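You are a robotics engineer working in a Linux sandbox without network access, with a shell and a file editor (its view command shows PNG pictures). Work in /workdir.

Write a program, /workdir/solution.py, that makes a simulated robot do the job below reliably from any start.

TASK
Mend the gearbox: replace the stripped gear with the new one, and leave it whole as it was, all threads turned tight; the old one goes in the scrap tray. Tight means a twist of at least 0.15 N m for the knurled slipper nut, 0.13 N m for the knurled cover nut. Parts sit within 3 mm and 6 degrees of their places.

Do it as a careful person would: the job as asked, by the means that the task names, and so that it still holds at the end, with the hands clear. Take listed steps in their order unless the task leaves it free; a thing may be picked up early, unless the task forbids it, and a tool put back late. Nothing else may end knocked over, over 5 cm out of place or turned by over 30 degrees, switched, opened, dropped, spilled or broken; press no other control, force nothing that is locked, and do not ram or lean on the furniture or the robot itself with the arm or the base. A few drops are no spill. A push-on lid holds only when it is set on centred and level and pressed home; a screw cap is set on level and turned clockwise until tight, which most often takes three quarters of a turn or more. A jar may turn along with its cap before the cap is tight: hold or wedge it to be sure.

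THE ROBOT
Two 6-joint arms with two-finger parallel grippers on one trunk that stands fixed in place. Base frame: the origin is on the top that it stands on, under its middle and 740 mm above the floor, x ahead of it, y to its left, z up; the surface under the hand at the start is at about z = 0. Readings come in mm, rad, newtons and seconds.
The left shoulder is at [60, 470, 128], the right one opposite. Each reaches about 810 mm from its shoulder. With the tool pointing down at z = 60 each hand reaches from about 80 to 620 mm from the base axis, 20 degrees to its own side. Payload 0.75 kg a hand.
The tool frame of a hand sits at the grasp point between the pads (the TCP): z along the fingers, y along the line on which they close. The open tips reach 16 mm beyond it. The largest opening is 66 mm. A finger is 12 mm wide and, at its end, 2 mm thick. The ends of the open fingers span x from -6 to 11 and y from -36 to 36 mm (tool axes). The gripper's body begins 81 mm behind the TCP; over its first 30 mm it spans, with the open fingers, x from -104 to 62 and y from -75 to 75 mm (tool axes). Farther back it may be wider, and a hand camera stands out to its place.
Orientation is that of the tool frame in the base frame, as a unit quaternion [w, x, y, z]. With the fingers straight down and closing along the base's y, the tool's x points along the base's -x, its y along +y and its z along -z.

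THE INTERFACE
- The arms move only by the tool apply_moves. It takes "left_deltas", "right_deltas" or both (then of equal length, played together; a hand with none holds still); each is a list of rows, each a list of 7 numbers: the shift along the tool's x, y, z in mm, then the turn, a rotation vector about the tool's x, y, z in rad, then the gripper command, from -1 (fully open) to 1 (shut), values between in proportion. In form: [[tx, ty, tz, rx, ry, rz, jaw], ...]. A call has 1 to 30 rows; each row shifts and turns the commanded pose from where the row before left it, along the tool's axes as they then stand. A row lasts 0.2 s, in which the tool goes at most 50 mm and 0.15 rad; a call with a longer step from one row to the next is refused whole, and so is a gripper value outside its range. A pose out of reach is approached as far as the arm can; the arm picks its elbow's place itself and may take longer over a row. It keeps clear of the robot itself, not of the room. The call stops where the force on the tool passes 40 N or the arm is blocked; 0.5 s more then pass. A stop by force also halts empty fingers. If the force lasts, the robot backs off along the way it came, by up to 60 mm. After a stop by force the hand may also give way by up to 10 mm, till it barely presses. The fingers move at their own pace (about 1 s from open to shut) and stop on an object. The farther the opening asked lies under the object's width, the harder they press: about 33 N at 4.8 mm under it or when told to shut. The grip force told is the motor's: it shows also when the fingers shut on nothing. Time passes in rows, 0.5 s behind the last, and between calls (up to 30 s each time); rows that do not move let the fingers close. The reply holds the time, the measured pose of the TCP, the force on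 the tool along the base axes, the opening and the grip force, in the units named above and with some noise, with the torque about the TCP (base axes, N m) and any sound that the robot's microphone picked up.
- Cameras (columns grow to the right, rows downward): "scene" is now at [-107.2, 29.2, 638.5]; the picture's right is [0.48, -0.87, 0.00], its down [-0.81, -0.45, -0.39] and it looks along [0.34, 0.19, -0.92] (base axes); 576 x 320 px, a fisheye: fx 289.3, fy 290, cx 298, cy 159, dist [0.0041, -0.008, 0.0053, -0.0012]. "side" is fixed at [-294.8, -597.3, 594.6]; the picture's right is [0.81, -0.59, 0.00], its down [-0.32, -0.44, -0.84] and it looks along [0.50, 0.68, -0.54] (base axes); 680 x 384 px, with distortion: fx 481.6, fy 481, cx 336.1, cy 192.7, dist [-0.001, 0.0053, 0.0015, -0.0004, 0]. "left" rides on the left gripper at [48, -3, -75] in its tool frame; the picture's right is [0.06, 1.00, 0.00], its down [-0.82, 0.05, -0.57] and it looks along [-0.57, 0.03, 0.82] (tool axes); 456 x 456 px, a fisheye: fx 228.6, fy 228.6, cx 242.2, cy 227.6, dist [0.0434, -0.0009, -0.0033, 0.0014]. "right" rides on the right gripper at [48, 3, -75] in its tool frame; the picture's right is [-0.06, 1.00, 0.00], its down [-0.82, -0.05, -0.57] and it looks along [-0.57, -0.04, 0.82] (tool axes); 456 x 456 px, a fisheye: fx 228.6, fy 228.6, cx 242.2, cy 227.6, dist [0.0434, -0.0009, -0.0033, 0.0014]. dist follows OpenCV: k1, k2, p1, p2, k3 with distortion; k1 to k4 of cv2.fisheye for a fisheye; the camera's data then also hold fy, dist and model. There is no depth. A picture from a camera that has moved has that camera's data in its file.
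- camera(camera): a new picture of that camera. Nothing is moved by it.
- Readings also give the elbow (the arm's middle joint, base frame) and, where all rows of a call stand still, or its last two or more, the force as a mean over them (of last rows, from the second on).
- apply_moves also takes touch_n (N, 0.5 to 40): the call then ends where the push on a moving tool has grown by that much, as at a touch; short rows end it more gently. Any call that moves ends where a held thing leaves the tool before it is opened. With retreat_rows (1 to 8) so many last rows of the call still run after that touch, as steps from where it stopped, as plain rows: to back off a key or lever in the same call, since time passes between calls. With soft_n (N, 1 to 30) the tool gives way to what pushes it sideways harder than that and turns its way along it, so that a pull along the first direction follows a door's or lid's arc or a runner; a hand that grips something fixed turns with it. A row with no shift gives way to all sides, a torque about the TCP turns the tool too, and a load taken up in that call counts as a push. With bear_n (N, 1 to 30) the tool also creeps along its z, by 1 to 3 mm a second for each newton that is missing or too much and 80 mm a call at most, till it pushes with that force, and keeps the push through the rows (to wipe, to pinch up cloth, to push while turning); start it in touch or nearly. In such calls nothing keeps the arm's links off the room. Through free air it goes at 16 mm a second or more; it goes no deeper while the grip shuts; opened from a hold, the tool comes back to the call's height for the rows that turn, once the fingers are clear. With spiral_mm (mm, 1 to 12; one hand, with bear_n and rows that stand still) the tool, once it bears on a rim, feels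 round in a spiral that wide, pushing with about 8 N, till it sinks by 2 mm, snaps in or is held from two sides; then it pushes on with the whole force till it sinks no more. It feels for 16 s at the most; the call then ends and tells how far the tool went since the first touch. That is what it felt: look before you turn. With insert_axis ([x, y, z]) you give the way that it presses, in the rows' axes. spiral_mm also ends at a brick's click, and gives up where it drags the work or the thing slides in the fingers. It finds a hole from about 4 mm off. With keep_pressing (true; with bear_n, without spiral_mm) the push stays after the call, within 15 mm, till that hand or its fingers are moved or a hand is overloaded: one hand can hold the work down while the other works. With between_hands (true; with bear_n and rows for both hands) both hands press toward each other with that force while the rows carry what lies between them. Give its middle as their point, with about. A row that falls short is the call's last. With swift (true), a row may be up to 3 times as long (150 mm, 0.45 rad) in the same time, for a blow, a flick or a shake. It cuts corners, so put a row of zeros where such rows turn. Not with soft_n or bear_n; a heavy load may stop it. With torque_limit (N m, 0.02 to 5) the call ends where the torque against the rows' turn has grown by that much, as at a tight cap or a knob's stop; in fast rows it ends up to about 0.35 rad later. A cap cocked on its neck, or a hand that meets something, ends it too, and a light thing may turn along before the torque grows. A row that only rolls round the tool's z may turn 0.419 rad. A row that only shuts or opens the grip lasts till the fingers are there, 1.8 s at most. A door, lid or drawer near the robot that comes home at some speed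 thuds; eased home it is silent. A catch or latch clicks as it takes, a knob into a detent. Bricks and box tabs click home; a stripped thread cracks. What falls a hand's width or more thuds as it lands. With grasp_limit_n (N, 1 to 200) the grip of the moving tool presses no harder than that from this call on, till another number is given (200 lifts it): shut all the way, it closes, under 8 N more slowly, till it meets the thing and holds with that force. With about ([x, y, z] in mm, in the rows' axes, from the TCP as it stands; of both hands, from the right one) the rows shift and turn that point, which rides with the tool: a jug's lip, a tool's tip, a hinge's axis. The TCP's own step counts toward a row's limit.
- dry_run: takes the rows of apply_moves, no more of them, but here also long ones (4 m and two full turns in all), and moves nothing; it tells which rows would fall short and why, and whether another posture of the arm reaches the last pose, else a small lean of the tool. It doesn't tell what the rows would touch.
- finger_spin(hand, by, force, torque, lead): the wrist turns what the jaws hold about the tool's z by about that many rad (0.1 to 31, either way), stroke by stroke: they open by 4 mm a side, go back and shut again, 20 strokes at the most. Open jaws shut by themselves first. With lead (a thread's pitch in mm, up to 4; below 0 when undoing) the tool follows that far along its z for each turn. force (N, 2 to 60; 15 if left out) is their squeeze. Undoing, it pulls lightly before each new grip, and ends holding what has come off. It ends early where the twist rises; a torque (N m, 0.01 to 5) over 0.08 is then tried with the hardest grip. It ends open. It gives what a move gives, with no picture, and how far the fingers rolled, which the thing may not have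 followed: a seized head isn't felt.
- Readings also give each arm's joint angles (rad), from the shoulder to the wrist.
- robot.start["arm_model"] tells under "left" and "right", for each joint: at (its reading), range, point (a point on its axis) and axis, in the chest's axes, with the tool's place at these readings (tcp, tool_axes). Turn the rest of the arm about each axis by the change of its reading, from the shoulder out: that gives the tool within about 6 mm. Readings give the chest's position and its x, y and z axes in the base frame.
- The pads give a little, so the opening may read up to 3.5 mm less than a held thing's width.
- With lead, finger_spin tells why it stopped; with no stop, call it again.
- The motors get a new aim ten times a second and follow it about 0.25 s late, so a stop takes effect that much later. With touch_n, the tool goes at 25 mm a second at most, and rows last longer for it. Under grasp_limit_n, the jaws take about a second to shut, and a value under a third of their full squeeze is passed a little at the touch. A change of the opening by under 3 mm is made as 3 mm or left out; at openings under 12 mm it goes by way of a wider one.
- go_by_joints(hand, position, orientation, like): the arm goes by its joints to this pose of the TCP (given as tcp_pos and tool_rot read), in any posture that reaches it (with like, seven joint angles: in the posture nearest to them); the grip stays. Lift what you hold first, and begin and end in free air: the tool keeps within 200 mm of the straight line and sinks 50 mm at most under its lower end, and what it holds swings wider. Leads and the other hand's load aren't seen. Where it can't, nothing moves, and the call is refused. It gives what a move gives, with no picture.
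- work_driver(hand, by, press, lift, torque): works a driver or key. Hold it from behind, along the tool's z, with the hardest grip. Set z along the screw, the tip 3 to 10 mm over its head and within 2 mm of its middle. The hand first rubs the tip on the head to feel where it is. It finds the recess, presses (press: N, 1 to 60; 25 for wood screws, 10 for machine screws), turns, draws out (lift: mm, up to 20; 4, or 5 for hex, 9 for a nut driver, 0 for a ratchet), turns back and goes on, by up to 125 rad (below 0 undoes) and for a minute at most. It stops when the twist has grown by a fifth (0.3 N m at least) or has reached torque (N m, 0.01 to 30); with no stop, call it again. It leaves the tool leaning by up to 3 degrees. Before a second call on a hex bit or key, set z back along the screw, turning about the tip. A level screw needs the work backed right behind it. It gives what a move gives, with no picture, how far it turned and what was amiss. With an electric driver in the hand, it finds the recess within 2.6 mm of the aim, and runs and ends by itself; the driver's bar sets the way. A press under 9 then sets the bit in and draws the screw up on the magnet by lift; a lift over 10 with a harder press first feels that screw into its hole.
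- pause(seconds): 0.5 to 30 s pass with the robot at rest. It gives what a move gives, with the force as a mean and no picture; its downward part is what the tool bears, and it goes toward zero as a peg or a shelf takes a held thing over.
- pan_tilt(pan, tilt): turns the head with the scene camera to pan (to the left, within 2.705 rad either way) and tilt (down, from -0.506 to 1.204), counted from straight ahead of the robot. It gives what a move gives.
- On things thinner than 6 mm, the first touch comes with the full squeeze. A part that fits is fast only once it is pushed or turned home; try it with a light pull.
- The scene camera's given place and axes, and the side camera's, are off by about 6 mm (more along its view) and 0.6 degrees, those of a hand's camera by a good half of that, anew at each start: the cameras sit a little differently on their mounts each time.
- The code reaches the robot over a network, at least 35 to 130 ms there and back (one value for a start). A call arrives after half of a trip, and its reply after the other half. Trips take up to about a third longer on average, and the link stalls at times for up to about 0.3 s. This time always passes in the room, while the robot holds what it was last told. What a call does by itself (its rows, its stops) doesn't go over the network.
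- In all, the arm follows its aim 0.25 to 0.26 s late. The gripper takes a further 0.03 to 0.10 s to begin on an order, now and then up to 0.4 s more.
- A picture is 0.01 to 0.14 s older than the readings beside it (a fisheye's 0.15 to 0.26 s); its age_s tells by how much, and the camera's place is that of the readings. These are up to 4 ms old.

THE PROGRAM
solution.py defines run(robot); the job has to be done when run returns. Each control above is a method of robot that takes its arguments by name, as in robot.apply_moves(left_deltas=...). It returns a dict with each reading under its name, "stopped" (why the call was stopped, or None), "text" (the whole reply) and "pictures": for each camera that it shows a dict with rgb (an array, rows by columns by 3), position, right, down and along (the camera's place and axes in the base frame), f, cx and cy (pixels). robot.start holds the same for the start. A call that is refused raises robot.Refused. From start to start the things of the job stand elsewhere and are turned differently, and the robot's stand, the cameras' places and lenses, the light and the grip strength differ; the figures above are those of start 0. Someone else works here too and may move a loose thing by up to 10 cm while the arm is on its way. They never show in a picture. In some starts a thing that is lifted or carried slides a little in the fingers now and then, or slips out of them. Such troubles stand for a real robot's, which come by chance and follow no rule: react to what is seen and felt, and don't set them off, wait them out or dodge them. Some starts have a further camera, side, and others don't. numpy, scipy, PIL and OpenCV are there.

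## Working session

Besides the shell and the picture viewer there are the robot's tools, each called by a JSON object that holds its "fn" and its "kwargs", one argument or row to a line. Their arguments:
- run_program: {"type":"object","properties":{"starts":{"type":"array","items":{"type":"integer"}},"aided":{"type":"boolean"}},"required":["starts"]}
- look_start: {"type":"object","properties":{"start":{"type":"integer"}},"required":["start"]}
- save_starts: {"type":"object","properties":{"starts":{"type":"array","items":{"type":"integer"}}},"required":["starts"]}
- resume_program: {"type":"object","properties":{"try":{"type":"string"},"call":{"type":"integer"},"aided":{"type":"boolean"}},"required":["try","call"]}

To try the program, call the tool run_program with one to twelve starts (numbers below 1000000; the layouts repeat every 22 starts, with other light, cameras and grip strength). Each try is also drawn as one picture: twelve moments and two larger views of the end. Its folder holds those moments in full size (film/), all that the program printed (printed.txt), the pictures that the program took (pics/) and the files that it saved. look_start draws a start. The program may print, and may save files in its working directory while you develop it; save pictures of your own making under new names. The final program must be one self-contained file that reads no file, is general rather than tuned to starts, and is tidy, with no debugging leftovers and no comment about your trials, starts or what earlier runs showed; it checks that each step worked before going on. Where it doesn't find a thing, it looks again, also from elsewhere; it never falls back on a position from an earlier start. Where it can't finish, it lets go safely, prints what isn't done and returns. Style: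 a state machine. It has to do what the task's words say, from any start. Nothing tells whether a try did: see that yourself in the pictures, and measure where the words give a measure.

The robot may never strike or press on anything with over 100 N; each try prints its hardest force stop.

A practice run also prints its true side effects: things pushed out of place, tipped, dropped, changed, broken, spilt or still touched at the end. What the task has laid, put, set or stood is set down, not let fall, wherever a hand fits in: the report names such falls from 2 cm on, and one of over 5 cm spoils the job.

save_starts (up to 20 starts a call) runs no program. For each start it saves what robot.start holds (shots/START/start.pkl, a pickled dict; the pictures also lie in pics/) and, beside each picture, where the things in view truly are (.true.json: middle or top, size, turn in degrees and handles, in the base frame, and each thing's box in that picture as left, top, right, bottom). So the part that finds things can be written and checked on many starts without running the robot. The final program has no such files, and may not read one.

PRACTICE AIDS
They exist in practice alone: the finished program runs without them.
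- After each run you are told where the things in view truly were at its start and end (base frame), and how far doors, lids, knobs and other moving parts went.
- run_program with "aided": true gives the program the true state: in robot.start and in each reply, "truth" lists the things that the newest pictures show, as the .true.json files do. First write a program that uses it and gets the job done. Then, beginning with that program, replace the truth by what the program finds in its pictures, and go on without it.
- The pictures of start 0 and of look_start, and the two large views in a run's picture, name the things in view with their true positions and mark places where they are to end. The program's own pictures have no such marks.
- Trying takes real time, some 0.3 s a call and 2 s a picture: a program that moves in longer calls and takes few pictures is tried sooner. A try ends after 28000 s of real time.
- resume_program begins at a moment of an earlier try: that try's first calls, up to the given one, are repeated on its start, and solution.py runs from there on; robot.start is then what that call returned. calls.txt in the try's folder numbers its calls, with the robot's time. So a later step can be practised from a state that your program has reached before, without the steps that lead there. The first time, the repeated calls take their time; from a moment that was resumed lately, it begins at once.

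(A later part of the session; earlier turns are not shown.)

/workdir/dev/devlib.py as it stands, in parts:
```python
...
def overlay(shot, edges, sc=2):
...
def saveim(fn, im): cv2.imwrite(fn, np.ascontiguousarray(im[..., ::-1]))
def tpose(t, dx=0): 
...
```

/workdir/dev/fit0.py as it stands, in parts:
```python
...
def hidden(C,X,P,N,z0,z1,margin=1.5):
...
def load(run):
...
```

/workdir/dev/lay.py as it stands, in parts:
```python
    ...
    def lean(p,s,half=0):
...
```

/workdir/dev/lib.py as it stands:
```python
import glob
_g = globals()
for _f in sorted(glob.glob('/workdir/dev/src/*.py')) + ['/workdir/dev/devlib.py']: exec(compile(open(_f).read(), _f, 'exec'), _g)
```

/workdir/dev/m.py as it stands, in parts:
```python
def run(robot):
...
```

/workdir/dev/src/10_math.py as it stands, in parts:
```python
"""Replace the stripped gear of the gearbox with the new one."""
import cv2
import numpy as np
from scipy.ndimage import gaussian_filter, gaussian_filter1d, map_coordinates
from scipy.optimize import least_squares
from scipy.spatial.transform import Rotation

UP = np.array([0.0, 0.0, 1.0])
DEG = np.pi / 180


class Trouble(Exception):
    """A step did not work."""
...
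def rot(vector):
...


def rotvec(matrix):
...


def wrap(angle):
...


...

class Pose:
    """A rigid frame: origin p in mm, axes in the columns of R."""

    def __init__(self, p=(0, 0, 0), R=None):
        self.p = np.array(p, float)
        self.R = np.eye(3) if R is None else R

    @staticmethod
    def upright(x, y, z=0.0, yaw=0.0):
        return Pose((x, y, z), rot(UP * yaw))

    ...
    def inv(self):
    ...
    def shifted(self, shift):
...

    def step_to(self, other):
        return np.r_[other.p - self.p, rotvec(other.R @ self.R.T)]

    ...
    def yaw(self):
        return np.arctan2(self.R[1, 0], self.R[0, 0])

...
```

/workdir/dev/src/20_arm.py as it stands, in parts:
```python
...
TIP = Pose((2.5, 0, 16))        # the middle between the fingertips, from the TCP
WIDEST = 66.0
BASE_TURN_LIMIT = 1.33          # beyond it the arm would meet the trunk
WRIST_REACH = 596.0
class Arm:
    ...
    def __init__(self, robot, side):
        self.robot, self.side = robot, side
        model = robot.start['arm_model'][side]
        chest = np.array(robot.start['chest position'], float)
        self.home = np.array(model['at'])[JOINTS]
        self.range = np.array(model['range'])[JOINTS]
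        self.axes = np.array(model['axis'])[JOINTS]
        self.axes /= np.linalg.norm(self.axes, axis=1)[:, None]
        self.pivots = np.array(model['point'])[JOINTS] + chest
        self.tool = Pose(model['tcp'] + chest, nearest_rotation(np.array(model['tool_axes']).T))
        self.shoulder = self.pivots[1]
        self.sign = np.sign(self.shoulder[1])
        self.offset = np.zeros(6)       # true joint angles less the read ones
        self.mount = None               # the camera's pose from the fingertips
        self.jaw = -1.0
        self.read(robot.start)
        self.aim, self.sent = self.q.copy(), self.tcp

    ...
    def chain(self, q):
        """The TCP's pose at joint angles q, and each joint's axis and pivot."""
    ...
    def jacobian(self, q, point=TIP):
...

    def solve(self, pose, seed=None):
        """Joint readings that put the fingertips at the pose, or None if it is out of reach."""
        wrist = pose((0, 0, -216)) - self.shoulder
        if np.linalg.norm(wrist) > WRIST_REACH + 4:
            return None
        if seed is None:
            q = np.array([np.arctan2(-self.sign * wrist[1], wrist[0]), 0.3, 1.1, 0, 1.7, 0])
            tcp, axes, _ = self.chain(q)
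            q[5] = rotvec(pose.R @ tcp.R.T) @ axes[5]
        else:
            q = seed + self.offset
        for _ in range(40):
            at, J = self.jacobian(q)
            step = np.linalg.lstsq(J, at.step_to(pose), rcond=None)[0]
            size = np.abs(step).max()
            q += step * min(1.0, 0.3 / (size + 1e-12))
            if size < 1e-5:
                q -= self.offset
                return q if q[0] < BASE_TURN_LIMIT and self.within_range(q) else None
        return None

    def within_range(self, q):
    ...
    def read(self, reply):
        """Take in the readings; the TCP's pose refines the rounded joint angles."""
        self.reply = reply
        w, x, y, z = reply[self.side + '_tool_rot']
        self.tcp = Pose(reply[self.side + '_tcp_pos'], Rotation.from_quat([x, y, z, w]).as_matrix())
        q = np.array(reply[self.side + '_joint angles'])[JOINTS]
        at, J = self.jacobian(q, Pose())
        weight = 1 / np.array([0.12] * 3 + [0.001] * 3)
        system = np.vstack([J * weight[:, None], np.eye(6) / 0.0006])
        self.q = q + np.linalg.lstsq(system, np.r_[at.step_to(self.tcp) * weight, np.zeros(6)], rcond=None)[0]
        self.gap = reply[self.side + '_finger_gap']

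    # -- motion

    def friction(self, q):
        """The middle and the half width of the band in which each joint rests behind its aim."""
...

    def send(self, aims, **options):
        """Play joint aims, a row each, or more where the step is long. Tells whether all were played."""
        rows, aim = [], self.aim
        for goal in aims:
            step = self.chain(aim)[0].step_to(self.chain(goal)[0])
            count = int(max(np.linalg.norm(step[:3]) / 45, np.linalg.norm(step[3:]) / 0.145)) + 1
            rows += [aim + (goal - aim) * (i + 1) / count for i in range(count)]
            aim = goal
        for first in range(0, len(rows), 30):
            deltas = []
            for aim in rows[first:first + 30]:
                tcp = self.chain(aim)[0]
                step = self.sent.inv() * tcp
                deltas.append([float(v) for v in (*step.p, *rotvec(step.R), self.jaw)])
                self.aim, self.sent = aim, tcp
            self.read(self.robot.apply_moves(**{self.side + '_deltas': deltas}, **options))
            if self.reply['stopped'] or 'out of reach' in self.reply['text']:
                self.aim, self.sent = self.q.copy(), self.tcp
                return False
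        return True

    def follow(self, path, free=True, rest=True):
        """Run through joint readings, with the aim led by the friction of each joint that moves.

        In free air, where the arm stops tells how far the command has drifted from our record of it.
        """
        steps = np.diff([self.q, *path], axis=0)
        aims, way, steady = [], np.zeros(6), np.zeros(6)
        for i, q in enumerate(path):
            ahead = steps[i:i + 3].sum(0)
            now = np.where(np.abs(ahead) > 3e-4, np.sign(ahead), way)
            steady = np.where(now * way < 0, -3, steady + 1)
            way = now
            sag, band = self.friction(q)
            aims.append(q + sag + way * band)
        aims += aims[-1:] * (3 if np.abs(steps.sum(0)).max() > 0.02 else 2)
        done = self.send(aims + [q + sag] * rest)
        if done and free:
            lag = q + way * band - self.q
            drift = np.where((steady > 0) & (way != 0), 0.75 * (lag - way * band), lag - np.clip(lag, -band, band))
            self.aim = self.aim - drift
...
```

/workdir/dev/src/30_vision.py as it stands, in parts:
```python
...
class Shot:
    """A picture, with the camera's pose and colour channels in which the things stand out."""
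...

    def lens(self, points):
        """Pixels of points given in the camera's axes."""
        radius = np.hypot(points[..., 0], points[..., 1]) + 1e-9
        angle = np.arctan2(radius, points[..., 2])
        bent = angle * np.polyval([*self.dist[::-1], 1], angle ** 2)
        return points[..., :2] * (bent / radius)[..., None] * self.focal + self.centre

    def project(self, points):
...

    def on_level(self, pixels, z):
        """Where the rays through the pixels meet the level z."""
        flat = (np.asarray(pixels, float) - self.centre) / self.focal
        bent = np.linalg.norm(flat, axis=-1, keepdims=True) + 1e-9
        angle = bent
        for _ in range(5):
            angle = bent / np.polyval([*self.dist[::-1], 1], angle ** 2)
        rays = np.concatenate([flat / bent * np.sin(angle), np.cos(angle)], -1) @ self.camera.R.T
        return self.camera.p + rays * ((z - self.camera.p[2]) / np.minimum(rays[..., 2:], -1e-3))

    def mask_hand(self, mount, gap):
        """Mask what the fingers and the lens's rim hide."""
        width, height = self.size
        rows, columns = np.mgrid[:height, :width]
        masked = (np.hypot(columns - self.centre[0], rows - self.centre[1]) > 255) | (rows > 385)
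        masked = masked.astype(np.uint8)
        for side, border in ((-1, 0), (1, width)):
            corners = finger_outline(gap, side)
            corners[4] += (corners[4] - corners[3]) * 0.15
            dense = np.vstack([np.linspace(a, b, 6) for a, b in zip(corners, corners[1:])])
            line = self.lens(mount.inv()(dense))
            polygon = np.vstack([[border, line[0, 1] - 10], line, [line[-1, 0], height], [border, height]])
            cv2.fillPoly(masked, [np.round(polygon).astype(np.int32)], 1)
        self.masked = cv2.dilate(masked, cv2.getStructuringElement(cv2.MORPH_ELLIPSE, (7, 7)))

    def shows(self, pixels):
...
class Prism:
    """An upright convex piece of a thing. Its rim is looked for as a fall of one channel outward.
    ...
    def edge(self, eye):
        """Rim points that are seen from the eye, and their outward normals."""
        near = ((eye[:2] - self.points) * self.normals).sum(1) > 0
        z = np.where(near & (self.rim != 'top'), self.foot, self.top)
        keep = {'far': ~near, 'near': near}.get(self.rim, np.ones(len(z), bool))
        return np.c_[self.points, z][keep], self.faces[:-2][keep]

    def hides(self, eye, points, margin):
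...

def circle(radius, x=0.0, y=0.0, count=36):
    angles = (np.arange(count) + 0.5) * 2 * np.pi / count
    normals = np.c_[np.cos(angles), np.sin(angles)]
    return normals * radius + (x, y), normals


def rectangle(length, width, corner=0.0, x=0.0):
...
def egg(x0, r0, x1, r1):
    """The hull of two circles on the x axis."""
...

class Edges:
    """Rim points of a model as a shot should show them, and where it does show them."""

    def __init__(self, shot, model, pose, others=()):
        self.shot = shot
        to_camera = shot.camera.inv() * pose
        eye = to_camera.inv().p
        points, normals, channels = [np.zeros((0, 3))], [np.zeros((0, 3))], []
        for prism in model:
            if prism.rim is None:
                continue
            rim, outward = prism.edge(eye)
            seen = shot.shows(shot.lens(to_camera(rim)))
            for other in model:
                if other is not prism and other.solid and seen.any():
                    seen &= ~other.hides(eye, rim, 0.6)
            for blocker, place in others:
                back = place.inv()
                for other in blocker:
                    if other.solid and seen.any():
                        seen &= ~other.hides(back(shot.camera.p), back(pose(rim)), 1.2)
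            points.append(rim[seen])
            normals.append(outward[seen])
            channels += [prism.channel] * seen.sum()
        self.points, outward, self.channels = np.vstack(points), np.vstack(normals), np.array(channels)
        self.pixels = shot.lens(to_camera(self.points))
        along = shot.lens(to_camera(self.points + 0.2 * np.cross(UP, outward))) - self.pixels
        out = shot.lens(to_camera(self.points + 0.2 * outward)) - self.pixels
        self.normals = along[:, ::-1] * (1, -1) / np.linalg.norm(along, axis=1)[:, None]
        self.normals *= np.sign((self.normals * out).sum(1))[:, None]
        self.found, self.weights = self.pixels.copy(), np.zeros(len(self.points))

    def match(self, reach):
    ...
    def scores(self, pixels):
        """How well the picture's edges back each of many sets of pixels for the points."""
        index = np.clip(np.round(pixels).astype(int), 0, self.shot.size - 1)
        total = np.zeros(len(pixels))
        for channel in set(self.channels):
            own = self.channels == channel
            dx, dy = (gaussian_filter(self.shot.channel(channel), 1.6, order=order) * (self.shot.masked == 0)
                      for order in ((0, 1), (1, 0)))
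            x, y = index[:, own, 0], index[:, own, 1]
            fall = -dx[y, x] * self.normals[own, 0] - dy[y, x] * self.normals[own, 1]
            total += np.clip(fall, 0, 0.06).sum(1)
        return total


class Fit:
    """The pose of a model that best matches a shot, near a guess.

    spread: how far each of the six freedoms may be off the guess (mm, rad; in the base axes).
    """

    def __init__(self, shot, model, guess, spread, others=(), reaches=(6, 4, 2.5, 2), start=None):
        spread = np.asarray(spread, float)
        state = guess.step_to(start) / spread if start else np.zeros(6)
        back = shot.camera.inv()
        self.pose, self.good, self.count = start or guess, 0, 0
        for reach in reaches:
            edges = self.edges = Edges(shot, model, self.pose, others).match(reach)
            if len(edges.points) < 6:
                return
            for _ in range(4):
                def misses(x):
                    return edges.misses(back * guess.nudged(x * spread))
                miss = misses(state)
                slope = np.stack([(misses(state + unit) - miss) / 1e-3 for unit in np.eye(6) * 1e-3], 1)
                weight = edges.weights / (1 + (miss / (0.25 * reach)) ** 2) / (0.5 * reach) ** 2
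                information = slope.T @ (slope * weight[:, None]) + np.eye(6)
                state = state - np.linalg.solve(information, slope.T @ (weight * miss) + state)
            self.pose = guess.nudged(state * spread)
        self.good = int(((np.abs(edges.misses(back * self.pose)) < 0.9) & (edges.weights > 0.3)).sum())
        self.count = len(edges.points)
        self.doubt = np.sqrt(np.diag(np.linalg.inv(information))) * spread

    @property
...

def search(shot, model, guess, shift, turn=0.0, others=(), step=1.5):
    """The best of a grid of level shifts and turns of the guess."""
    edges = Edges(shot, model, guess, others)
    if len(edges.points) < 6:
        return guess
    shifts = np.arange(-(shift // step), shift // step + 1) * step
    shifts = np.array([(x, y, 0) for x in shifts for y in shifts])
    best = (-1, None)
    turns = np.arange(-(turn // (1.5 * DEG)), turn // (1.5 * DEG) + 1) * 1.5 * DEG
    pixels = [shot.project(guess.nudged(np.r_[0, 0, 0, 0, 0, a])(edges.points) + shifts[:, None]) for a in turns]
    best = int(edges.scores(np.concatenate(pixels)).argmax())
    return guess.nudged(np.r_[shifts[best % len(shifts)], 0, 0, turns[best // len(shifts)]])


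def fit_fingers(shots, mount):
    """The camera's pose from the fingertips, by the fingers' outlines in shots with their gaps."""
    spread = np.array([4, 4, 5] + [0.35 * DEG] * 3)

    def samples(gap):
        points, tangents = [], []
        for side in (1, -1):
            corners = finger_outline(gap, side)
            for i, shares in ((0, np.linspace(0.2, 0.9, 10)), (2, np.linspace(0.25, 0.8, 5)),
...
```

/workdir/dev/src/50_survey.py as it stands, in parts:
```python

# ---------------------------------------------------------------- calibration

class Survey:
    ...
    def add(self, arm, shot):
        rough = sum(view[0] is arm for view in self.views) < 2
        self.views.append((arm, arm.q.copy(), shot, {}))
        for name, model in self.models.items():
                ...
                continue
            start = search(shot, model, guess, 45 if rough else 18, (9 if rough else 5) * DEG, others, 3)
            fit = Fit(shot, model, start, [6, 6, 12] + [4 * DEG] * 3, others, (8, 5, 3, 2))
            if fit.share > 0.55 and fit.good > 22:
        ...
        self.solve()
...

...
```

```bash
cd /workdir/dev; python - <<'EOF'
import re
p = 'src/10_math.py'; s = open(p).read()
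s = s.replace('''"""Replace the stripped gear of the gearbox with the new one."""
import cv2''', '''"""Replace the stripped gear of the gearbox with the new one.

The scene camera finds the things roughly. The hand cameras then calibrate the arms against them and
guide every grip. A state machine takes the parts off one by one, lays them on the table, swaps the
gear and builds the stack up again. Lengths are in mm, angles in rad.
"""
import time
from collections import Counter, namedtuple

import cv2''')
s = s.replace('''class Pose:
''', '''def length(vector):
    return float(np.linalg.norm(vector))


class Pose:
''')
s = s.replace('''    def step_to(self, other):''', '''    def turned(self, angle, centre):
        """Turned about the upright through the centre."""
        turn = rot(UP * angle)
        return Pose(centre + turn @ (self.p - centre), turn @ self.R)

    def step_to(self, other):''')
s = s.replace('''        return np.arctan2(self.R[1, 0], self.R[0, 0])''', '''        return np.arctan2(-self.R[0, 1], self.R[1, 1])''')
open(p, 'w').write(s)

p = 'src/20_arm.py'; s = open(p).read()
s = s.replace('''WIDEST = 66.0
''', '''WRIST = Pose((-2.5, 0, -216))   # from the fingertips
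WIDEST = 66.0
FULL_GRIP = 200
''')
s = s.replace('''    def solve(self, pose, seed=None):
        """Joint readings that put the fingertips at the pose, or None if it is out of reach."""
        wrist = pose((0, 0, -216)) - self.shoulder
        if np.linalg.norm(wrist) > WRIST_REACH + 4:
            return None
        if seed is None:
            q = np.array([np.arctan2(-self.sign * wrist[1], wrist[0]), 0.3, 1.1, 0, 1.7, 0])
''', '''    def bearing(self, point):
        return np.arctan2(point[1] - self.shoulder[1], point[0] - self.shoulder[0])

    def roll(self, pose):
        """How far the hand is turned at the pose from pointing away from the shoulder."""
        return wrap(pose.yaw - self.bearing(pose(WRIST.p)))

    def spare(self, pose):
        """How far inside the arm's reach the pose lies."""
        wrist = pose(WRIST.p)
        out = length((wrist - self.shoulder)[:2])
        base_turn = -self.sign * self.bearing(wrist) - self.offset[0]
        return min((BASE_TURN_LIMIT - base_turn) * out, WRIST_REACH - length(wrist - self.shoulder), out - 120)

    def solve(self, pose, seed=None):
        """Joint readings that put the fingertips at the pose, or None if it is out of reach."""
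        if self.spare(pose) < -4:
            return None
        if seed is None:
            q = np.array([-self.sign * self.bearing(pose(WRIST.p)), 0.3, 1.1, 0, 1.7, 0])
''')
s = s.replace("return q if q[0] < BASE_TURN_LIMIT and self.within_range(q) else None", "return q if self.within_range(q) else None")
s = s.replace('''        self.gap = reply[self.side + '_finger_gap']
''', '''        self.gap = reply[self.side + '_finger_gap']
        self.twist = reply[self.side + '_torque'][2]
''')
s = s[:s.index('    def send(self')] + '''    def send(self, aims, **options):
        """Play joint aims, a row each, or more where the step is long. False after a stop on torque."""
        rows, aim, scale = [], self.aim, 3 if options.get('swift') else 1
        for goal in aims:
            step = self.chain(aim)[0].step_to(self.chain(goal)[0])
            count = int(max(length(step[:3]) / 45, length(step[3:]) / 0.145) / scale) + 1
            rows += [aim + (goal - aim) * (i + 1) / count for i in range(count)]
            aim = goal
        for first in range(0, len(rows), 30):
            deltas = []
            for aim in rows[first:first + 30]:
                tcp = self.chain(aim)[0]
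                step = self.sent.inv() * tcp
                deltas.append([float(v) for v in (*step.p, *rotvec(step.R), self.jaw)])
                self.aim, self.sent = aim, tcp
            self.read(self.robot.apply_moves(**{self.side + '_deltas': deltas}, **options))
            stopped = self.reply['stopped']
            if stopped:
                self.aim, self.sent = self.q.copy(), self.tcp
                if 'torque' not in stopped:
                    raise Trouble(stopped)
                return False
        return True

    def follow(self, path, free=True, **options):
        """Run through joint readings, with the aim led by the friction of each joint that moves.

        In free air, where the arm stops tells how far the command has drifted from our record of it.
        """
        steps = np.diff([self.q, *path], axis=0)
        aims, way, steady = [], np.zeros(6), np.zeros(6)
        for i, q in enumerate(path):
            ahead = steps[i:i + 3].sum(0)
            now = np.where(np.abs(ahead) > 3e-4, np.sign(ahead), way)
            steady = np.where(now * way < 0, -3, steady + 1)
            way = now
            sag, band = self.friction(q)
            aims.append(q + sag + way * band)
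        aims += aims[-1:] * (3 if np.abs(steps.sum(0)).max() > 0.02 else 2)
        done = self.send(aims + [q + sag], **options)
        if done and free:
            lag = q + way * band - self.q
            drift = np.where((steady > 0) & (way != 0), 0.75 * (lag - way * band), lag - np.clip(lag, -band, band))
            self.aim = self.aim - drift
            self.sent = self.chain(self.aim)[0]
        return done

    def track(self, poses):
        path, q = [], self.q
        for pose in poses:
            q = self.solve(pose, q)
            if q is None:
                raise Trouble(f'the {self.side} hand cannot reach {np.round(pose.p)}')
            path.append(q)
        return path

    def line(self, targets, step):
        """Poses on the way through the targets; the wrist goes straight and the hand keeps its lean."""
        poses, at = [], self.pose
        for target in targets:
            first, last = at(WRIST.p), target(WRIST.p)
            turn = self.roll(target) + self.bearing(last) - self.roll(at) - self.bearing(first)
            tilt = rotvec(rot(-UP * turn) @ target.R @ at.R.T)
            count = int(max(length(target.p - at.p) / step, abs(turn) / 0.13, length(tilt) / 0.1)) + 1
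            for share in np.arange(1, count + 1) / count:
                axes = rot(UP * turn * share) @ rot(tilt * share) @ at.R
                poses.append(Pose(first + (last - first) * share, axes) * WRIST.inv())
            at = target
        return poses

    def move(self, *targets, step=30.0, free=True):
        self.follow(self.track(self.line(targets, step)), free)

    def at_height(self, z, pose=None):
        """The pose at that height, or as high as the arm reaches there."""
        pose = pose or self.pose
        lowest = min(z, pose.p[2])
        while z > lowest and self.spare(Pose([*pose.p[:2], z], pose.R)) < 0:
            z -= 2
        return Pose([*pose.p[:2], z], pose.R)

    def centre(self, target, within, tries):
        """In free air, work off what is left of the way to the target."""
        for _ in range(tries):
            at, J = self.jacobian(self.q + self.offset)
            miss = at.step_to(target)
            if length(miss[:3]) > 8:
                raise Trouble(f'something is in the way of the {self.side} hand')
            if length(miss[:2]) < within and abs(miss[2]) < 1.2 and length(miss[3:]) < 0.014:
                return
            step = np.linalg.solve(J, miss)
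            step[3:] *= np.abs(step[3:]) > 0.007
            miss[2] *= abs(miss[2]) > 0.8
            step[:3] = np.linalg.solve(J[:3, :3], miss[:3] - J[:3, 3:] @ step[3:])
            step[:3] *= np.abs(step[:3]) * np.linalg.norm(J[:3, :3], axis=0) > within / 1.8
            self.follow([self.q + step])

    def press(self, depth):
        """Sink by the soft shoulder joint alone, which bears with a few newtons at most. Gives the way made."""
        at, J = self.jacobian(self.q + self.offset)
        step = np.eye(6)[1] * -depth / J[2, 1]
        self.follow([self.q + step * share for share in (1 / 3, 2 / 3, 1)], free=False)
        return at.p[2] - self.pose.p[2]

    def turn(self, angle, centre, rise=0.0, step=0.28, free=False, **options):
        """Turn the hand about the upright through the centre. Gives the angle made."""
        at, count = self.pose, int(abs(angle) / step) + 1
        shares = np.arange(1, count + 1) / count
        path = self.track([at.turned(angle * share, centre).shifted(UP * rise * share) for share in shares])
        self.stalled = not self.follow(path, free, swift=step > 0.14, **options)
        return self.roll(self.pose) - self.roll(at) + self.bearing(self.pose(WRIST.p)) - self.bearing(at(WRIST.p))

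    def open(self, gap):
        self.jaw = float(np.clip(1 - 2 * gap / WIDEST, -1, 1))
        self.send([self.aim])

    def shut(self, force=FULL_GRIP):
        self.jaw = 1.0
        self.send([self.aim], grasp_limit_n=force)

    def look(self):
        time.sleep(0.2)
        shot = Shot(self.robot.camera(camera=self.side)['pictures'][self.side])
        if self.mount is None:
            self.mount = (self.tcp * TIP).inv() * shot.camera
        shot.camera = self.pose * self.mount
        shot.mask_hand(self.mount, self.gap)
        return shot
'''
s = s.replace("        self.jaw = -1.0\n", "        self.jaw, self.stalled = -1.0, False\n")
open(p, 'w').write(s)

p = 'src/30_vision.py'; s = open(p).read()
s = s.replace('''        """Rim points that are seen from the eye, and their outward normals."""''', '''        """Rim points that are seen from the eye, their outward normals and their tangents."""''')
s = s.replace('''        return np.c_[self.points, z][keep], self.faces[:-2][keep]
''', '''        return np.c_[self.points, z][keep], self.faces[:-2][keep], np.cross(UP, self.faces[:-2][keep])

    def distance(self, points):
        return (points @ self.faces.T - self.depths).max(-1)
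''')
s = s.replace('''def circle(radius''', '''class Easel(Prism):
    """A sheet that leans back from the front edge of its base, on two struts."""

    def __init__(self, width, depth, height, back):
        super().__init__(rectangle(width, depth), 0, height, 'any', 'outline')
        front, top, rear = np.array([[0, -depth / 2, 0], [0, back - depth / 2, height], [0, depth / 2, 0]])
        side, slope = np.array([1.0, 0, 0]), (top - front) / length(top - front)
        across, along = np.linspace(-0.47, 0.47, 20)[:, None] * width * side, np.linspace(0.05, 0.95, 12)[:, None]
        self.runs = [(front + across, -slope, side), (top + across, slope, side), (rear + across, rear / rear[1], side)]
        self.runs += [(front + along * (top - front) + out * width / 2, out, slope) for out in (side, -side)]
        self.runs += [(front + along * (rear - front) + out * width / 2, out, rear / rear[1]) for out in (side, -side)]
        face = np.cross(side, slope)
        self.faces, self.depths = np.vstack([self.faces, face]), np.r_[self.depths, face @ front]

    def edge(self, eye):
        runs = self.runs if eye[1] > 0 else self.runs[:2] + self.runs[3:5]
        return [np.vstack([np.broadcast_to(run[i], run[0].shape) for run in runs]) for i in range(3)]


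def circle(radius''')
a = s.index("        points, normals, channels = [np.zeros((0, 3))]"); b = s.index("        out = shot.lens(to_camera(self.points + 0.2 * outward))")
s = s[:a] + '''        found, channels = [np.zeros((3, 0, 3))], []
        for prism in model:
            if prism.rim is None:
                continue
            edge = np.array(prism.edge(eye))
            seen = shot.shows(shot.lens(to_camera(edge[0])))
            for other in model:
                if other is not prism and other.solid and seen.any():
                    seen &= ~other.hides(eye, edge[0], 0.6)
            found.append(edge[:, seen & ~hidden(shot, pose(edge[0]), others)])
            channels += [prism.channel] * found[-1].shape[1]
        (self.points, outward, tangents), self.channels = np.concatenate(found, 1), np.array(channels)
        self.pixels = shot.lens(to_camera(self.points))
        along = shot.lens(to_camera(self.points + 0.2 * tangents)) - self.pixels
''' + s[b:]
s = s.replace('''class Edges:
''', '''def hidden(shot, points, things):
    """Which of the points lie behind one of the things, each a model and its pose."""
    behind = np.zeros(len(points), bool)
    for model, place in things:
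        back = place.inv()
        for prism in model:
            if prism.solid:
                behind |= prism.hides(back(shot.camera.p), back(points), 1.2)
    return behind


class Edges:
''')
a = s.index("        total = np.zeros(len(pixels))"); b = s.index("class Fit:")
s = s[:a] + '''        total = np.zeros(len(pixels))
        for channel in set(self.channels):
            own = self.channels == channel
            x, y = index[:, own, 0], index[:, own, 1]
            dx, dy = self.shot.slopes('light' if channel == 'any' else channel)
            fall = -dx[y, x] * self.normals[own, 0] - dy[y, x] * self.normals[own, 1]
            total += np.clip(np.abs(fall) if channel == 'any' else fall, 0, 0.06).sum(1)
        return total


''' + s[b:]
s = s.replace('''    def lens(self, points):''', '''    def slopes(self, name):
        if (name, 'slopes') not in self.channels:
            clear = self.masked == 0
            clear[[0, -1]] = clear[:, [0, -1]] = False
            self.channels[name, 'slopes'] = [gaussian_filter(self.channel(name), 1.6, order=order) * clear
                                             for order in ((0, 1), (1, 0))]
        return self.channels[name, 'slopes']

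    def colour(self, points):
        """The median colour at those of the points that are in view."""
        pixels = self.project(points)
        index = np.round(pixels[self.shows(pixels)]).astype(int)
        return np.median(self.rgb[index[:, 1], index[:, 0]], 0) + 1.0 if len(index) else np.ones(3)

    def lens(self, points):''')
a = s.index("    def on_level(self"); b = s.index("    def mask_hand(")
s = s[:a] + s[b:]
a = s.index("def search(shot"); b = s.index("def fit_fingers(")
s = s[:a] + '''def search(shot, model, guess, shift, turn=0.0, others=(), step=1.5, count=1):
    """The best few of a grid of level shifts and turns of the guess."""
    edges = Edges(shot, model, guess, others)
    if len(edges.points) < 6:
        return [guess]
    shifts = np.arange(-(shift // step), shift // step + 1) * step
    shifts = np.array([(x, y, 0) for x in shifts for y in shifts])
    turns = np.arange(-(turn // (1.5 * DEG)), turn // (1.5 * DEG) + 1) * 1.5 * DEG
    scores = np.array([edges.scores(shot.project(guess.turned(a, guess.p)(edges.points) + shifts[:, None]))
                       for a in turns])
    best = []
    for _ in range(count):
        i, j = np.unravel_index(scores.argmax(), scores.shape)
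        best.append(guess.turned(turns[i], guess.p).shifted(shifts[j]))
        scores[:, np.linalg.norm(shifts - shifts[j], axis=1) < 4 * step] = -1
    return best


''' + s[b:]
s = s.replace('''    def __init__(self, shot, model, guess, spread, others=(), reaches=(6, 4, 2.5, 2), start=None):
        spread = np.asarray(spread, float)
        state = guess.step_to(start) / spread if start else np.zeros(6)
        back = shot.camera.inv()
        self.pose, self.good, self.count = start or guess, 0, 0
''', '''    def __init__(self, shot, model, guess, spread, others=(), reaches=(6, 4, 2.5, 2)):
        spread, state, back = np.asarray(spread, float), np.zeros(6), shot.camera.inv()
        self.pose, self.good, self.count = guess, 0, 0
''')
s = s.replace("        self.doubt = np.sqrt(np.diag(np.linalg.inv(information))) * spread\n", "")
open(p, 'w').write(s)

p = 'src/50_survey.py'; s = open(p).read()
s = s.replace("(9 if rough else 5) * DEG, others, 3)\n", "(9 if rough else 5) * DEG, others, 3)[0]\n")
s = s.replace('''# ---------------------------------------------------------------- calibration
''', '''# ---------------------------------------------------------------- finding the things

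def find_rectangle(shot, channel, size, z, allowed):
    """The pose of the level rectangle at height z that stands out most in a channel."""
    cell = 4.0
    grid = np.moveaxis(np.mgrid[0:600:cell, -520:520:cell, z:z + 1][..., 0], 0, -1)
    pixels = shot.project(grid)
    view = map_coordinates(shot.channel(channel), [pixels[..., 1], pixels[..., 0]], order=1, mode='nearest')
    view = np.minimum(view, 0.7) if channel == 'yellow' else view
    allowed = allowed(grid) & shot.shows(pixels)
    offsets = np.moveaxis(np.mgrid[-32:33, -32:33], 0, -1) * cell
    best = (-np.inf, None)
    for yaw in np.arange(0, 180, 5) * DEG:
        outside = (np.abs(offsets @ rot(UP * yaw)[:2, :2]) - np.divide(size, 2)).max(-1)
        inner, ring = (outside < 0) * (1.0 + 2 * (outside > -16)), (outside > 4) & (outside < 20)
        score = np.where(allowed, cv2.filter2D(view, -1, inner / inner.sum() - ring / ring.sum()), -np.inf)
        if score.max() > best[0]:
            best = score.max(), Pose.upright(*grid.reshape(-1, 3)[score.argmax(), :2], 0, yaw)
    if best[1] is None:
        raise Trouble('the table is out of view')
    return best[1]


def find_things(shot):
    """Rough poses of the tray, the board, the gearbox and the leaflet from a scene picture."""
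    def confirmed(name, guesses, shift, turn, step=3, share=0.5):
        model = THINGS[name]
        fits = [Fit(shot, model, start, [6, 6, 3, 0.01, 0.01, 0.06], reaches=(4, 2.5, 2))
                for guess in guesses for start in search(shot, model, guess, shift, turn * DEG, step=step, count=2)]
        fit = max(fits, key=lambda fit: fit.good)
        if fit.share < share or fit.good < 20:
            raise Trouble(f'the {name} is not in view')
        return Pose.upright(*fit.pose.p[:2], 0, fit.pose.yaw)

    def apart(grid, point):
        return np.linalg.norm(grid[..., :2] - point[:2], axis=-1)

    tray = confirmed('tray', [find_rectangle(shot, 'red', (148, 108), 18, lambda grid: True)], 9, 6)
    board = confirmed('board', [find_rectangle(shot, 'yellow', (180, 120), 6, lambda grid: (
        (apart(grid, tray.p) > 200) & (np.abs(grid[..., 1]) < 430)))], 9, 6)
    row = tray.p - board.p
    row = Pose.upright(*(board.p + row / 2)[:2], 0, np.arctan2(row[1], row[0]))
    case = find_rectangle(shot, 'dark', (174, 100), 10, lambda grid: apart(grid, row.p) < 110)
    case = confirmed('gearbox', [case, case.turned(np.pi, case.p)], 24, 9)
    leaflet = confirmed('leaflet', [row * Pose((-20, 245, 0))], 108, 21, step=6, share=0.35)
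    return {'tray': tray, 'board': board, 'gearbox': case, 'leaflet': leaflet}


# ---------------------------------------------------------------- calibration
''')
open(p, 'w').write(s)
EOF
cat > src/40_models.py <<'EOF'


# ---------------------------------------------------------------- the things

STUD_X = 56.0       # the cover's stud, from the shaft along the gearbox
NEW_GEAR_X = 48.0   # the new gear's peg, from the middle of the board
BOARD_TOP, TRAY_FLOOR = 6.0, 4.0

CASE = [
    Prism(rectangle(175, 101, x=-3), 4, 10, 'dark', 'outline', solid=False),
    Prism(egg(0, 35.8, 55.5, 18.1), 62.8, 66, 'blue', 'outline'),
    Prism(circle(7, -52, count=16), 56, 76.7, 'light', 'top'),
    Prism(circle(3.9, -52, count=12), 56, 76.7, 'dark', 'top', solid=False),
    Prism(circle(33, -45), 8, 56),
    Prism(egg(-3, 24, 42, 22), 8, 60)]
SHAFT = Prism(circle(4, count=12), 66, 131)
FITTINGS = [SHAFT, Prism(circle(4, STUD_X, count=12), 66, 109), Prism(circle(9, 35, count=12), 66, 84)]
COVER_BODY = Prism(egg(0, 33.4, STUD_X, 15.6), 0, 33, 'light', 'top')
BOARD = [Prism(rectangle(181, 121), 2, 6, 'yellow', 'outline', solid=False)]
TRAY = [Prism(rectangle(148.6, 109.4, 14), 23, 24.5, 'red', 'far'),
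        Prism(rectangle(147, 106.8, 14), 3.8, 5, 'red', 'near', solid=False)]


def placed(model, x, z):
    """The model's pieces moved along x and up."""
    return [Prism((p.points + (x, 0), p.normals), p.foot + z, p.top + z, p.channel, p.rim, p.solid)
            for p in model]


def bore(radius, top, channel='any', x=0.0):
    return Prism(circle(radius, x, count=18), 0, top, channel, 'top', solid=False)


THINGS = {
    'gearbox': (CASE + placed([COVER_BODY, Prism(circle(14.6), 33, 72, 'light', 'top')], 0, 66)
                + placed([Prism(circle(9.5, count=24), 0, 13, 'blue', 'outline')], STUD_X, 99)),
    'board': BOARD, 'tray': TRAY, 'leaflet': [Easel(420, 193, 265, 134)]}

Thread = namedtuple('Thread', 'pitch turns tight')      # turns: from tight till it lies loose on the tip
Gate = namedtuple('Gate', 'z x')                        # the foot's height where a bore at x meets its post


class Part:
    """A part that comes off the gearbox: what it is, and what we know of where it is.

    Heights count from its foot. The fingers are `width` apart on it and cover `pinch`, from and to a height.
    `face` is the height of the rims that locate it best, `seat` that of its foot in the gearbox.
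    """

    def __init__(self, name, model, width, pinch, face, seat, tint=None, x=0.0, gates=None, thread=None):
        self.name, self.model, self.width, self.pinch, self.face = name, model, width, pinch, face
        self.seat, self.tint, self.x, self.thread = seat, tint, x, thread
        self.gates = gates or [Gate(131, 0)]
        self.radius = np.linalg.norm(model[0].points, axis=1).max()
        self.round = self.radius < 30
        self.where = 'mounted'      # or 'held', 'loose' or 'lost'
        self.rise = 0.0             # over its seat, while mounted
        self.pose = None            # while loose; while lost, where it was last
        self.grip = self.held = None
        self.tight = self.askew = False

    @property
    def free_rise(self):
        return self.thread.pitch * self.thread.turns


def make_parts():
    """The parts in the order in which they come off, and last the new gear."""
    def gear(name, tint):
        model = [Prism(circle(27, count=40), 0, 10, 'any', 'top'), Prism(circle(15.5), 10, 12), bore(4.25, 12)]
        return Part(name, model, 55, (3, 9), 11, 74, tint)

    return [
        Part('cover nut', [Prism(circle(9.3, count=28), 4, 13, 'blue', 'outline'), bore(2.8, 13)],
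             19, (4, 13), 13, 99, (25, 70, 150), STUD_X, [Gate(106, 0)], Thread(1.0, 7.0, 0.13)),
        Part('cover', [COVER_BODY, Prism(circle(16.5), 33, 72), bore(3.5, 33, 'dark', STUD_X)],
             32.3, (52, 70), 33, 66, None, 0, [Gate(101, 0), Gate(82, STUD_X)]),
        Part('slipper nut', [Prism(circle(11, count=28), 3.2, 10.7, 'red', 'outline'), bore(4, 11)],
             21.8, (3, 11), 11, 121, (220, 35, 25), 0, [Gate(128.5, 0)], Thread(1.25, 6.0, 0.15)),
        Part('collar', [Prism(circle(10.2, count=28), 4, 6.5, 'yellow', 'outline'), bore(4.05, 7)],
             19, (1.5, 7), 7, 114, (220, 160, 45)),
        Part('spring', [Prism(circle(6.9, count=24), 3.5, 12, 'green', 'outline'), bore(4.8, 11.5, 'not green')],
             13.8, (4, 12), 11.5, 101, (40, 120, 50)),
        Part('pressure plate', [Prism(circle(19), 0, 3.5, 'any', 'top'),
                                Prism(circle(9.7, count=24), 3.5, 11, 'any', 'far'), bore(4.25, 11)],
             18.6, (6, 11), 7, 90, (180, 175, 175)),
        Part('friction disc', [Prism(circle(20.6), 1, 3.8, 'red', 'outline'), bore(4.15, 4)],
             39.5, (0, 4), 4, 86, (210, 85, 50)),
        gear('stripped gear', (200, 165, 105)), gear('new gear', (240, 235, 225))]
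EOF
cat > t_scene.py <<'EOF'
exec(open('lib.py').read())
import json
for i in range(22):
    T = {}
    for f in glob.glob(f'/workdir/shots/{i}/pics/*.true.json'):
        for t in json.load(open(f))['things']:
            if 'centre' in t: T[t['name']] = t
    s = Shot(pickle.load(open(f'/workdir/shots/{i}/start.pkl', 'rb'))['pictures']['scene']); t0 = time.time()
    try: P = find_things(s)
    except Trouble as e: print(i, e); continue
    out = []
    for k, n, dx in (('gearbox', 'gearbox case', 3), ('board', 'ribbed board', 0), ('tray', 'scrap tray', 0), ('leaflet', 'leaflet', 0)):
        t = tpose(T[n], dx); a = wrap(P[k].yaw - t.yaw); a = wrap(2 * a) / 2 if k in ('board', 'tray') else a
        out.append(np.r_[(P[k].p - t.p)[:2], a / DEG].round().astype(int))
    print(i, *out, round(time.time() - t0, 1))
EOF
python t_scene.py
```

```text
0 the gearbox is not in view
1 [-9  6  0] [-8  6  0] [-5  5  0] [-4  7  0] 0.7
2 [ 2 -2  0] [ 8 -4  0] [ 3 -1 -1] [12 -6  2] 0.7
3 [ 0 -5  0] [ 2 -5  0] [-1 -4 -1] [ 8 -8  2] 0.6
4 [-5  2 -1] [-5  3  0] [-4  2  0] [ 6 -1  3] 0.6
5 [-1  2  0] [-2  3 -1] [3 2 0] [-19   3   0] 0.8
6 [ -6 -12  -1] [ -3 -12   0] [ -4 -13  -1] [ -1 -13   0] 0.6
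7 [6 8 1] [7 8 0] [8 8 0] [7 7 0] 0.8
8 [ 3 11  0] [2 8 1] [ 6 14  0] [ 3 13  1] 0.7
9 [ 7 -7  0] [ 6 -9  0] [ 8 -5  0] [37  6 -4] 0.7
10 the gearbox is not in view
11 [-6 -3  0] [-10  -4   0] [-2 -1 -1] [-28   0   0] 0.8
12 the gearbox is not in view
13 [ 3 -1  0] [ 1 -3 -1] [ 9  3 -1] [-15  -5   0] 0.8
14 [0 5 0] [2 6 0] [-1  6 -1] [ 5  5 -1] 0.6
15 the gearbox is not in view
16 [ 6 -4  0] [ 6 -5  0] [ 9 -1 -1] [10 -3  0] 0.7
17 [-2 -4  0] [ 1 -3 -1] [-2 -5 -1] [10 -7  2] 0.6
18 [-2  6  0] [ 0 15  1] [4 2 0] [-12   6   0] 0.6
19 [-5  4  0] [-3  3  0] [-4  7  0] [-1  3  0] 0.7
20 the gearbox is not in view
21 [-3  2  0] [-3  3  0] [1 0 0] [1 2 0] 0.6
```

```bash
cd /workdir/dev; cat > t_scene2.py <<'EOF'
exec(open('lib.py').read())
F0 = Fit; fits = []
class Fit(F0):
    def __init__(s, shot, model, *a, **k): super().__init__(shot, model, *a, **k); fits.append((model, s))
ims = []
for i in (0, 10, 12, 20, 9, 11):
    fits.clear(); s = Shot(pickle.load(open(f'/workdir/shots/{i}/start.pkl', 'rb'))['pictures']['scene'])
    try: find_things(s)
    except Trouble: pass
    best = [max((f for m, f in fits if m is M), key=lambda f: f.good, default=None) for M in THINGS.values()]
    print(i, [(f.good, f.count) for f in best if f]); im = overlay(s, [f.edges for f in best if f], 2)
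    c = s.project(best[0].pose.p if i not in (9, 11) else best[3].pose.p + UP * 100) * 2
    ims.append(cv2.getRectSubPix(im, (560, 400), tuple(c)))
saveim('/tmp/s.png', np.vstack([np.hstack(ims[:3]), np.hstack(ims[3:])]))
EOF
python t_scene2.py
```

```text
0 [(38, 225), (52, 52), (42, 52)]
10 [(33, 138), (52, 52), (36, 37)]
12 [(50, 211), (52, 52), (41, 52)]
20 [(51, 214), (52, 52), (44, 52)]
9 [(166, 201), (36, 36), (42, 52), (37, 64)]
11 [(122, 197), (52, 52), (52, 52), (67, 106)]
```

View /tmp/s.png

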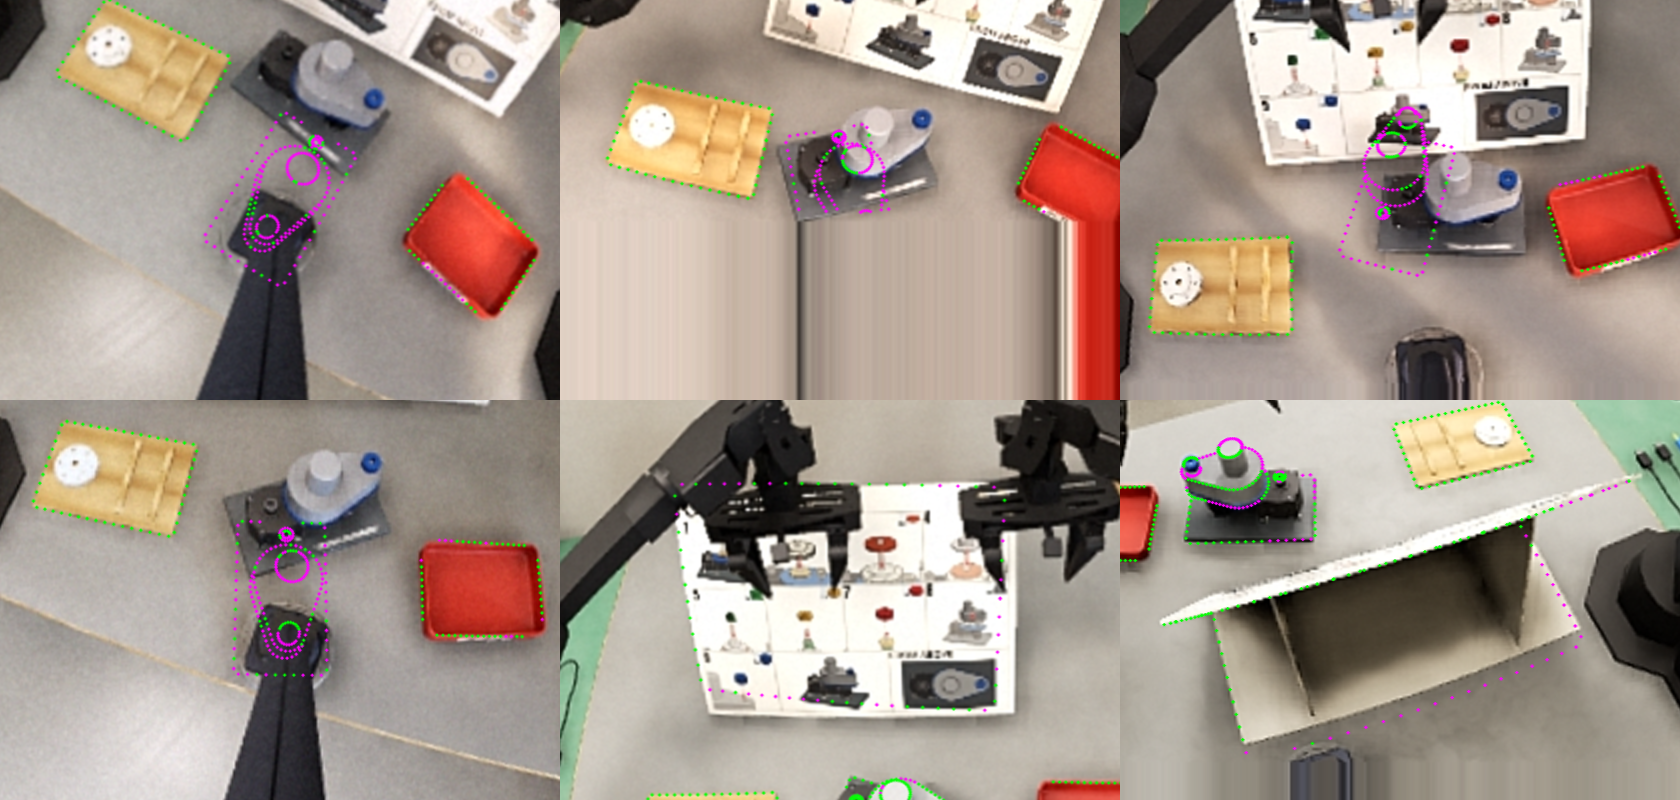

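```bash
cd /workdir/dev; python - <<'EOF'
p = 'src/30_vision.py'; s = open(p).read()
a = s.index("def search(shot"); b = s.index("def fit_fingers(")
s = s[:a] + '''def search(shot, model, guesses, shift, step, others=(), count=1):
    """The best few poses on a level grid about each of the guesses."""
    shifts = np.arange(-(shift // step), shift // step + 1) * step
    shifts = np.array([(x, y, 0) for x in shifts for y in shifts])
    scores = np.zeros((len(guesses), len(shifts)))
    for guess, row in zip(guesses, scores):
        edges = Edges(shot, model, guess, others)
        row += edges.scores(shot.project(guess(edges.points) + shifts[:, None]))
    places, best = np.array([guess.p for guess in guesses])[:, None] + shifts, []
    for _ in range(count):
        i, j = np.unravel_index(scores.argmax(), scores.shape)
        best.append(guesses[i].shifted(shifts[j]))
        scores[np.linalg.norm(places - places[i, j], axis=-1) < 4 * step] = -1
    return best


def turns(pose, span, step):
    """The pose turned about its upright by up to span degrees either way."""
    return [pose.turned(angle * DEG, pose.p) for angle in np.arange(-(span // step), span // step + 1) * step]


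''' + s[b:]
s = s.replace("super().__init__(rectangle(width, depth), 0, height, 'any', 'outline')", "super().__init__(rectangle(width, depth), 0, height, 'light', 'outline')")
open(p, 'w').write(s)
p = 'src/50_survey.py'; s = open(p).read()
a = s.index("def find_rectangle("); b = s.index("# ---------------------------------------------------------------- calibration")
s = s[:a] + '''def find_things(shot):
    """Rough poses of the tray, the board, the gearbox and the leaflet from a scene picture."""
    def find(name, guesses, shift, share):
        model, fits = THINGS[name], []
        for rough in search(shot, model, guesses, shift, 7, count=4):
            start = search(shot, model, turns(rough, 6, 1.5), 9, 3)[0]
            fits.append(Fit(shot, model, start, [6, 6, 3, 0.01, 0.01, 0.06], reaches=(4, 2.5, 2)))
        fit = max(fits, key=lambda fit: fit.good)
        if fit.share < share or fit.good < 25:
            raise Trouble(f'the {name} is not in view')
        return Pose.upright(*fit.pose.p[:2], 0, fit.pose.yaw)

    table = [pose for x in (150, 380) for y in (-300, -100, 100, 300) for pose in turns(Pose((x, y, 0)), 90, 9)]
    tray, board = find('tray', table, 119, 0.6), find('board', table, 119, 0.6)
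    row = tray.p - board.p
    row = Pose.upright(*(board.p + row / 2)[:2], 0, np.arctan2(row[1], row[0]))
    return {'tray': tray, 'board': board, 'gearbox': find('gearbox', turns(row, 180, 6), 126, 0.45),
            'leaflet': find('leaflet', turns(row * Pose((-20, 245, 0)), 27, 3), 126, 0.4)}


''' + s[b:]
s = s.replace("search(shot, model, guess, 45 if rough else 18, (9 if rough else 5) * DEG, others, 3)[0]", "search(shot, model, turns(guess, 9 if rough else 5, 1.5), 45 if rough else 18, 3, others)[0]")
open(p, 'w').write(s)
EOF
cat > t_leaf.py <<'EOF'
exec(open('lib.py').read())
import json
D = []
for i in (5, 7, 11, 13, 1, 2, 4, 6, 14, 17):
    T = {t['name']: t for f in glob.glob(f'/workdir/shots/{i}/pics/*.true.json') for t in json.load(open(f))['things'] if 'centre' in t}
    s = Shot(pickle.load(open(f'/workdir/shots/{i}/start.pkl', 'rb'))['pictures']['scene']); D.append((s, tpose(T['leaflet'])))
for back in (118, 122, 126, 130, 134, 138):
    print(back, [Fit(s, [Easel(420, 193, 265, back)], search(s, [Easel(420, 193, 265, back)], [p], 15, 3)[0], [6, 6, 3, .01, .01, .06], reaches=(4, 2.5, 2)).good for s, p in D])
EOF
python t_leaf.py; python t_scene.py
```

```text
118 [44, 62, 33, 55, 38, 36, 34, 34, 37, 37]
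122 [62, 57, 33, 54, 39, 40, 37, 34, 40, 36]
126 [60, 65, 33, 54, 37, 40, 37, 34, 39, 34]
130 [58, 63, 43, 53, 38, 40, 38, 37, 40, 36]
134 [62, 65, 45, 50, 41, 42, 40, 39, 39, 35]
138 [40, 65, 47, 53, 39, 43, 42, 40, 42, 35]
0 [ 6  1 -1] [ 9 -1  0] [7 3 0] [ 8  0 -1] 4.0
1 [-9  6  0] [-8  6  0] [-6  5  0] [-4  6  0] 3.9
2 [ 2 -2  0] [ 8 -4  0] [ 2 -1 -1] [ 7 -6 -1] 4.1
3 [ 0 -5  0] [ 2 -5  0] [-1 -4  0] [ 3 -6 -1] 3.8
4 [-5  2 -1] [-5  3  0] [-4  1  0] [-2  1  0] 3.6
5 [-1  2  0] [-2  3 -1] [ 4  2 -2] [-21 -96   0] 3.7
6 [ -6 -12  -1] [ -3 -12   0] [ -4 -13  -1] [ -1 -13   0] 3.9
7 [5 8 1] [7 8 0] [8 8 0] [7 7 0] 3.9
8 [ 2 11  2] [2 8 1] [ 7 14  0] [ 3 14  1] 3.7
9 [ 7 -7  0] [ 6 -9  0] [ 8 -5  0] [11 -7  0] 3.7
10 [-3 -4  0] [ 0 -4 -1] [-1 -4 -1] [ 2 -4  0] 3.6
11 the leaflet is not in view
12 [ 1 -5  0] [ 5 -8  0] [ 4 -7 -2] [10 -8  3] 3.9
13 [ 3 -1  0] [ 1 -3 -1] [ 9  3 -2] [-16   3   0] 3.5
14 [0 5 0] [2 6 0] [-1  6 -1] [ 4  5 -1] 3.7
15 [1 3 0] [2 2 0] [5 2 0] [7 4 1] 3.5
16 [ 6 -4  0] [ 6 -5  0] [ 9 -1  0] [10 -3  0] 3.5
17 [-2 -4  0] [ 1 -3 -1] [-2 -5 -1] [ 3 -6  0] 3.3
18 [-2  6  0] [-1 14  0] [4 2 0] [10 14  0] 3.2
19 [-4  4  0] [-3  3  0] [-4  7  0] [-1  3  0] 3.5
20 [-9 -2  0] [-8 -2  0] [-3 -6 -2] [-5  0  0] 3.3
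21 [-3  2  0] [-3  3  0] [1 0 0] [0 3 0] 3.3
```

```bash
cd /workdir/dev; cat > t_leaf.py <<'EOF'
exec(open('lib.py').read())
import json
ims = []
for i in (5, 7, 11, 13):
    T = {t['name']: t for f in glob.glob(f'/workdir/shots/{i}/pics/*.true.json') for t in json.load(open(f))['things'] if 'centre' in t}
    s = Shot(pickle.load(open(f'/workdir/shots/{i}/start.pkl', 'rb'))['pictures']['scene']); p = tpose(T['leaflet'])
    im = overlay(s, [Edges(s, THINGS['leaflet'], p).match(3)], 2); ims.append(cv2.getRectSubPix(im, (640, 340), tuple(s.project(p.p + UP * 100) * 2)))
saveim('/tmp/s.png', np.vstack([np.hstack(ims[:2]), np.hstack(ims[2:])]))
EOF
python t_leaf.py
```

```text
(no output)
```

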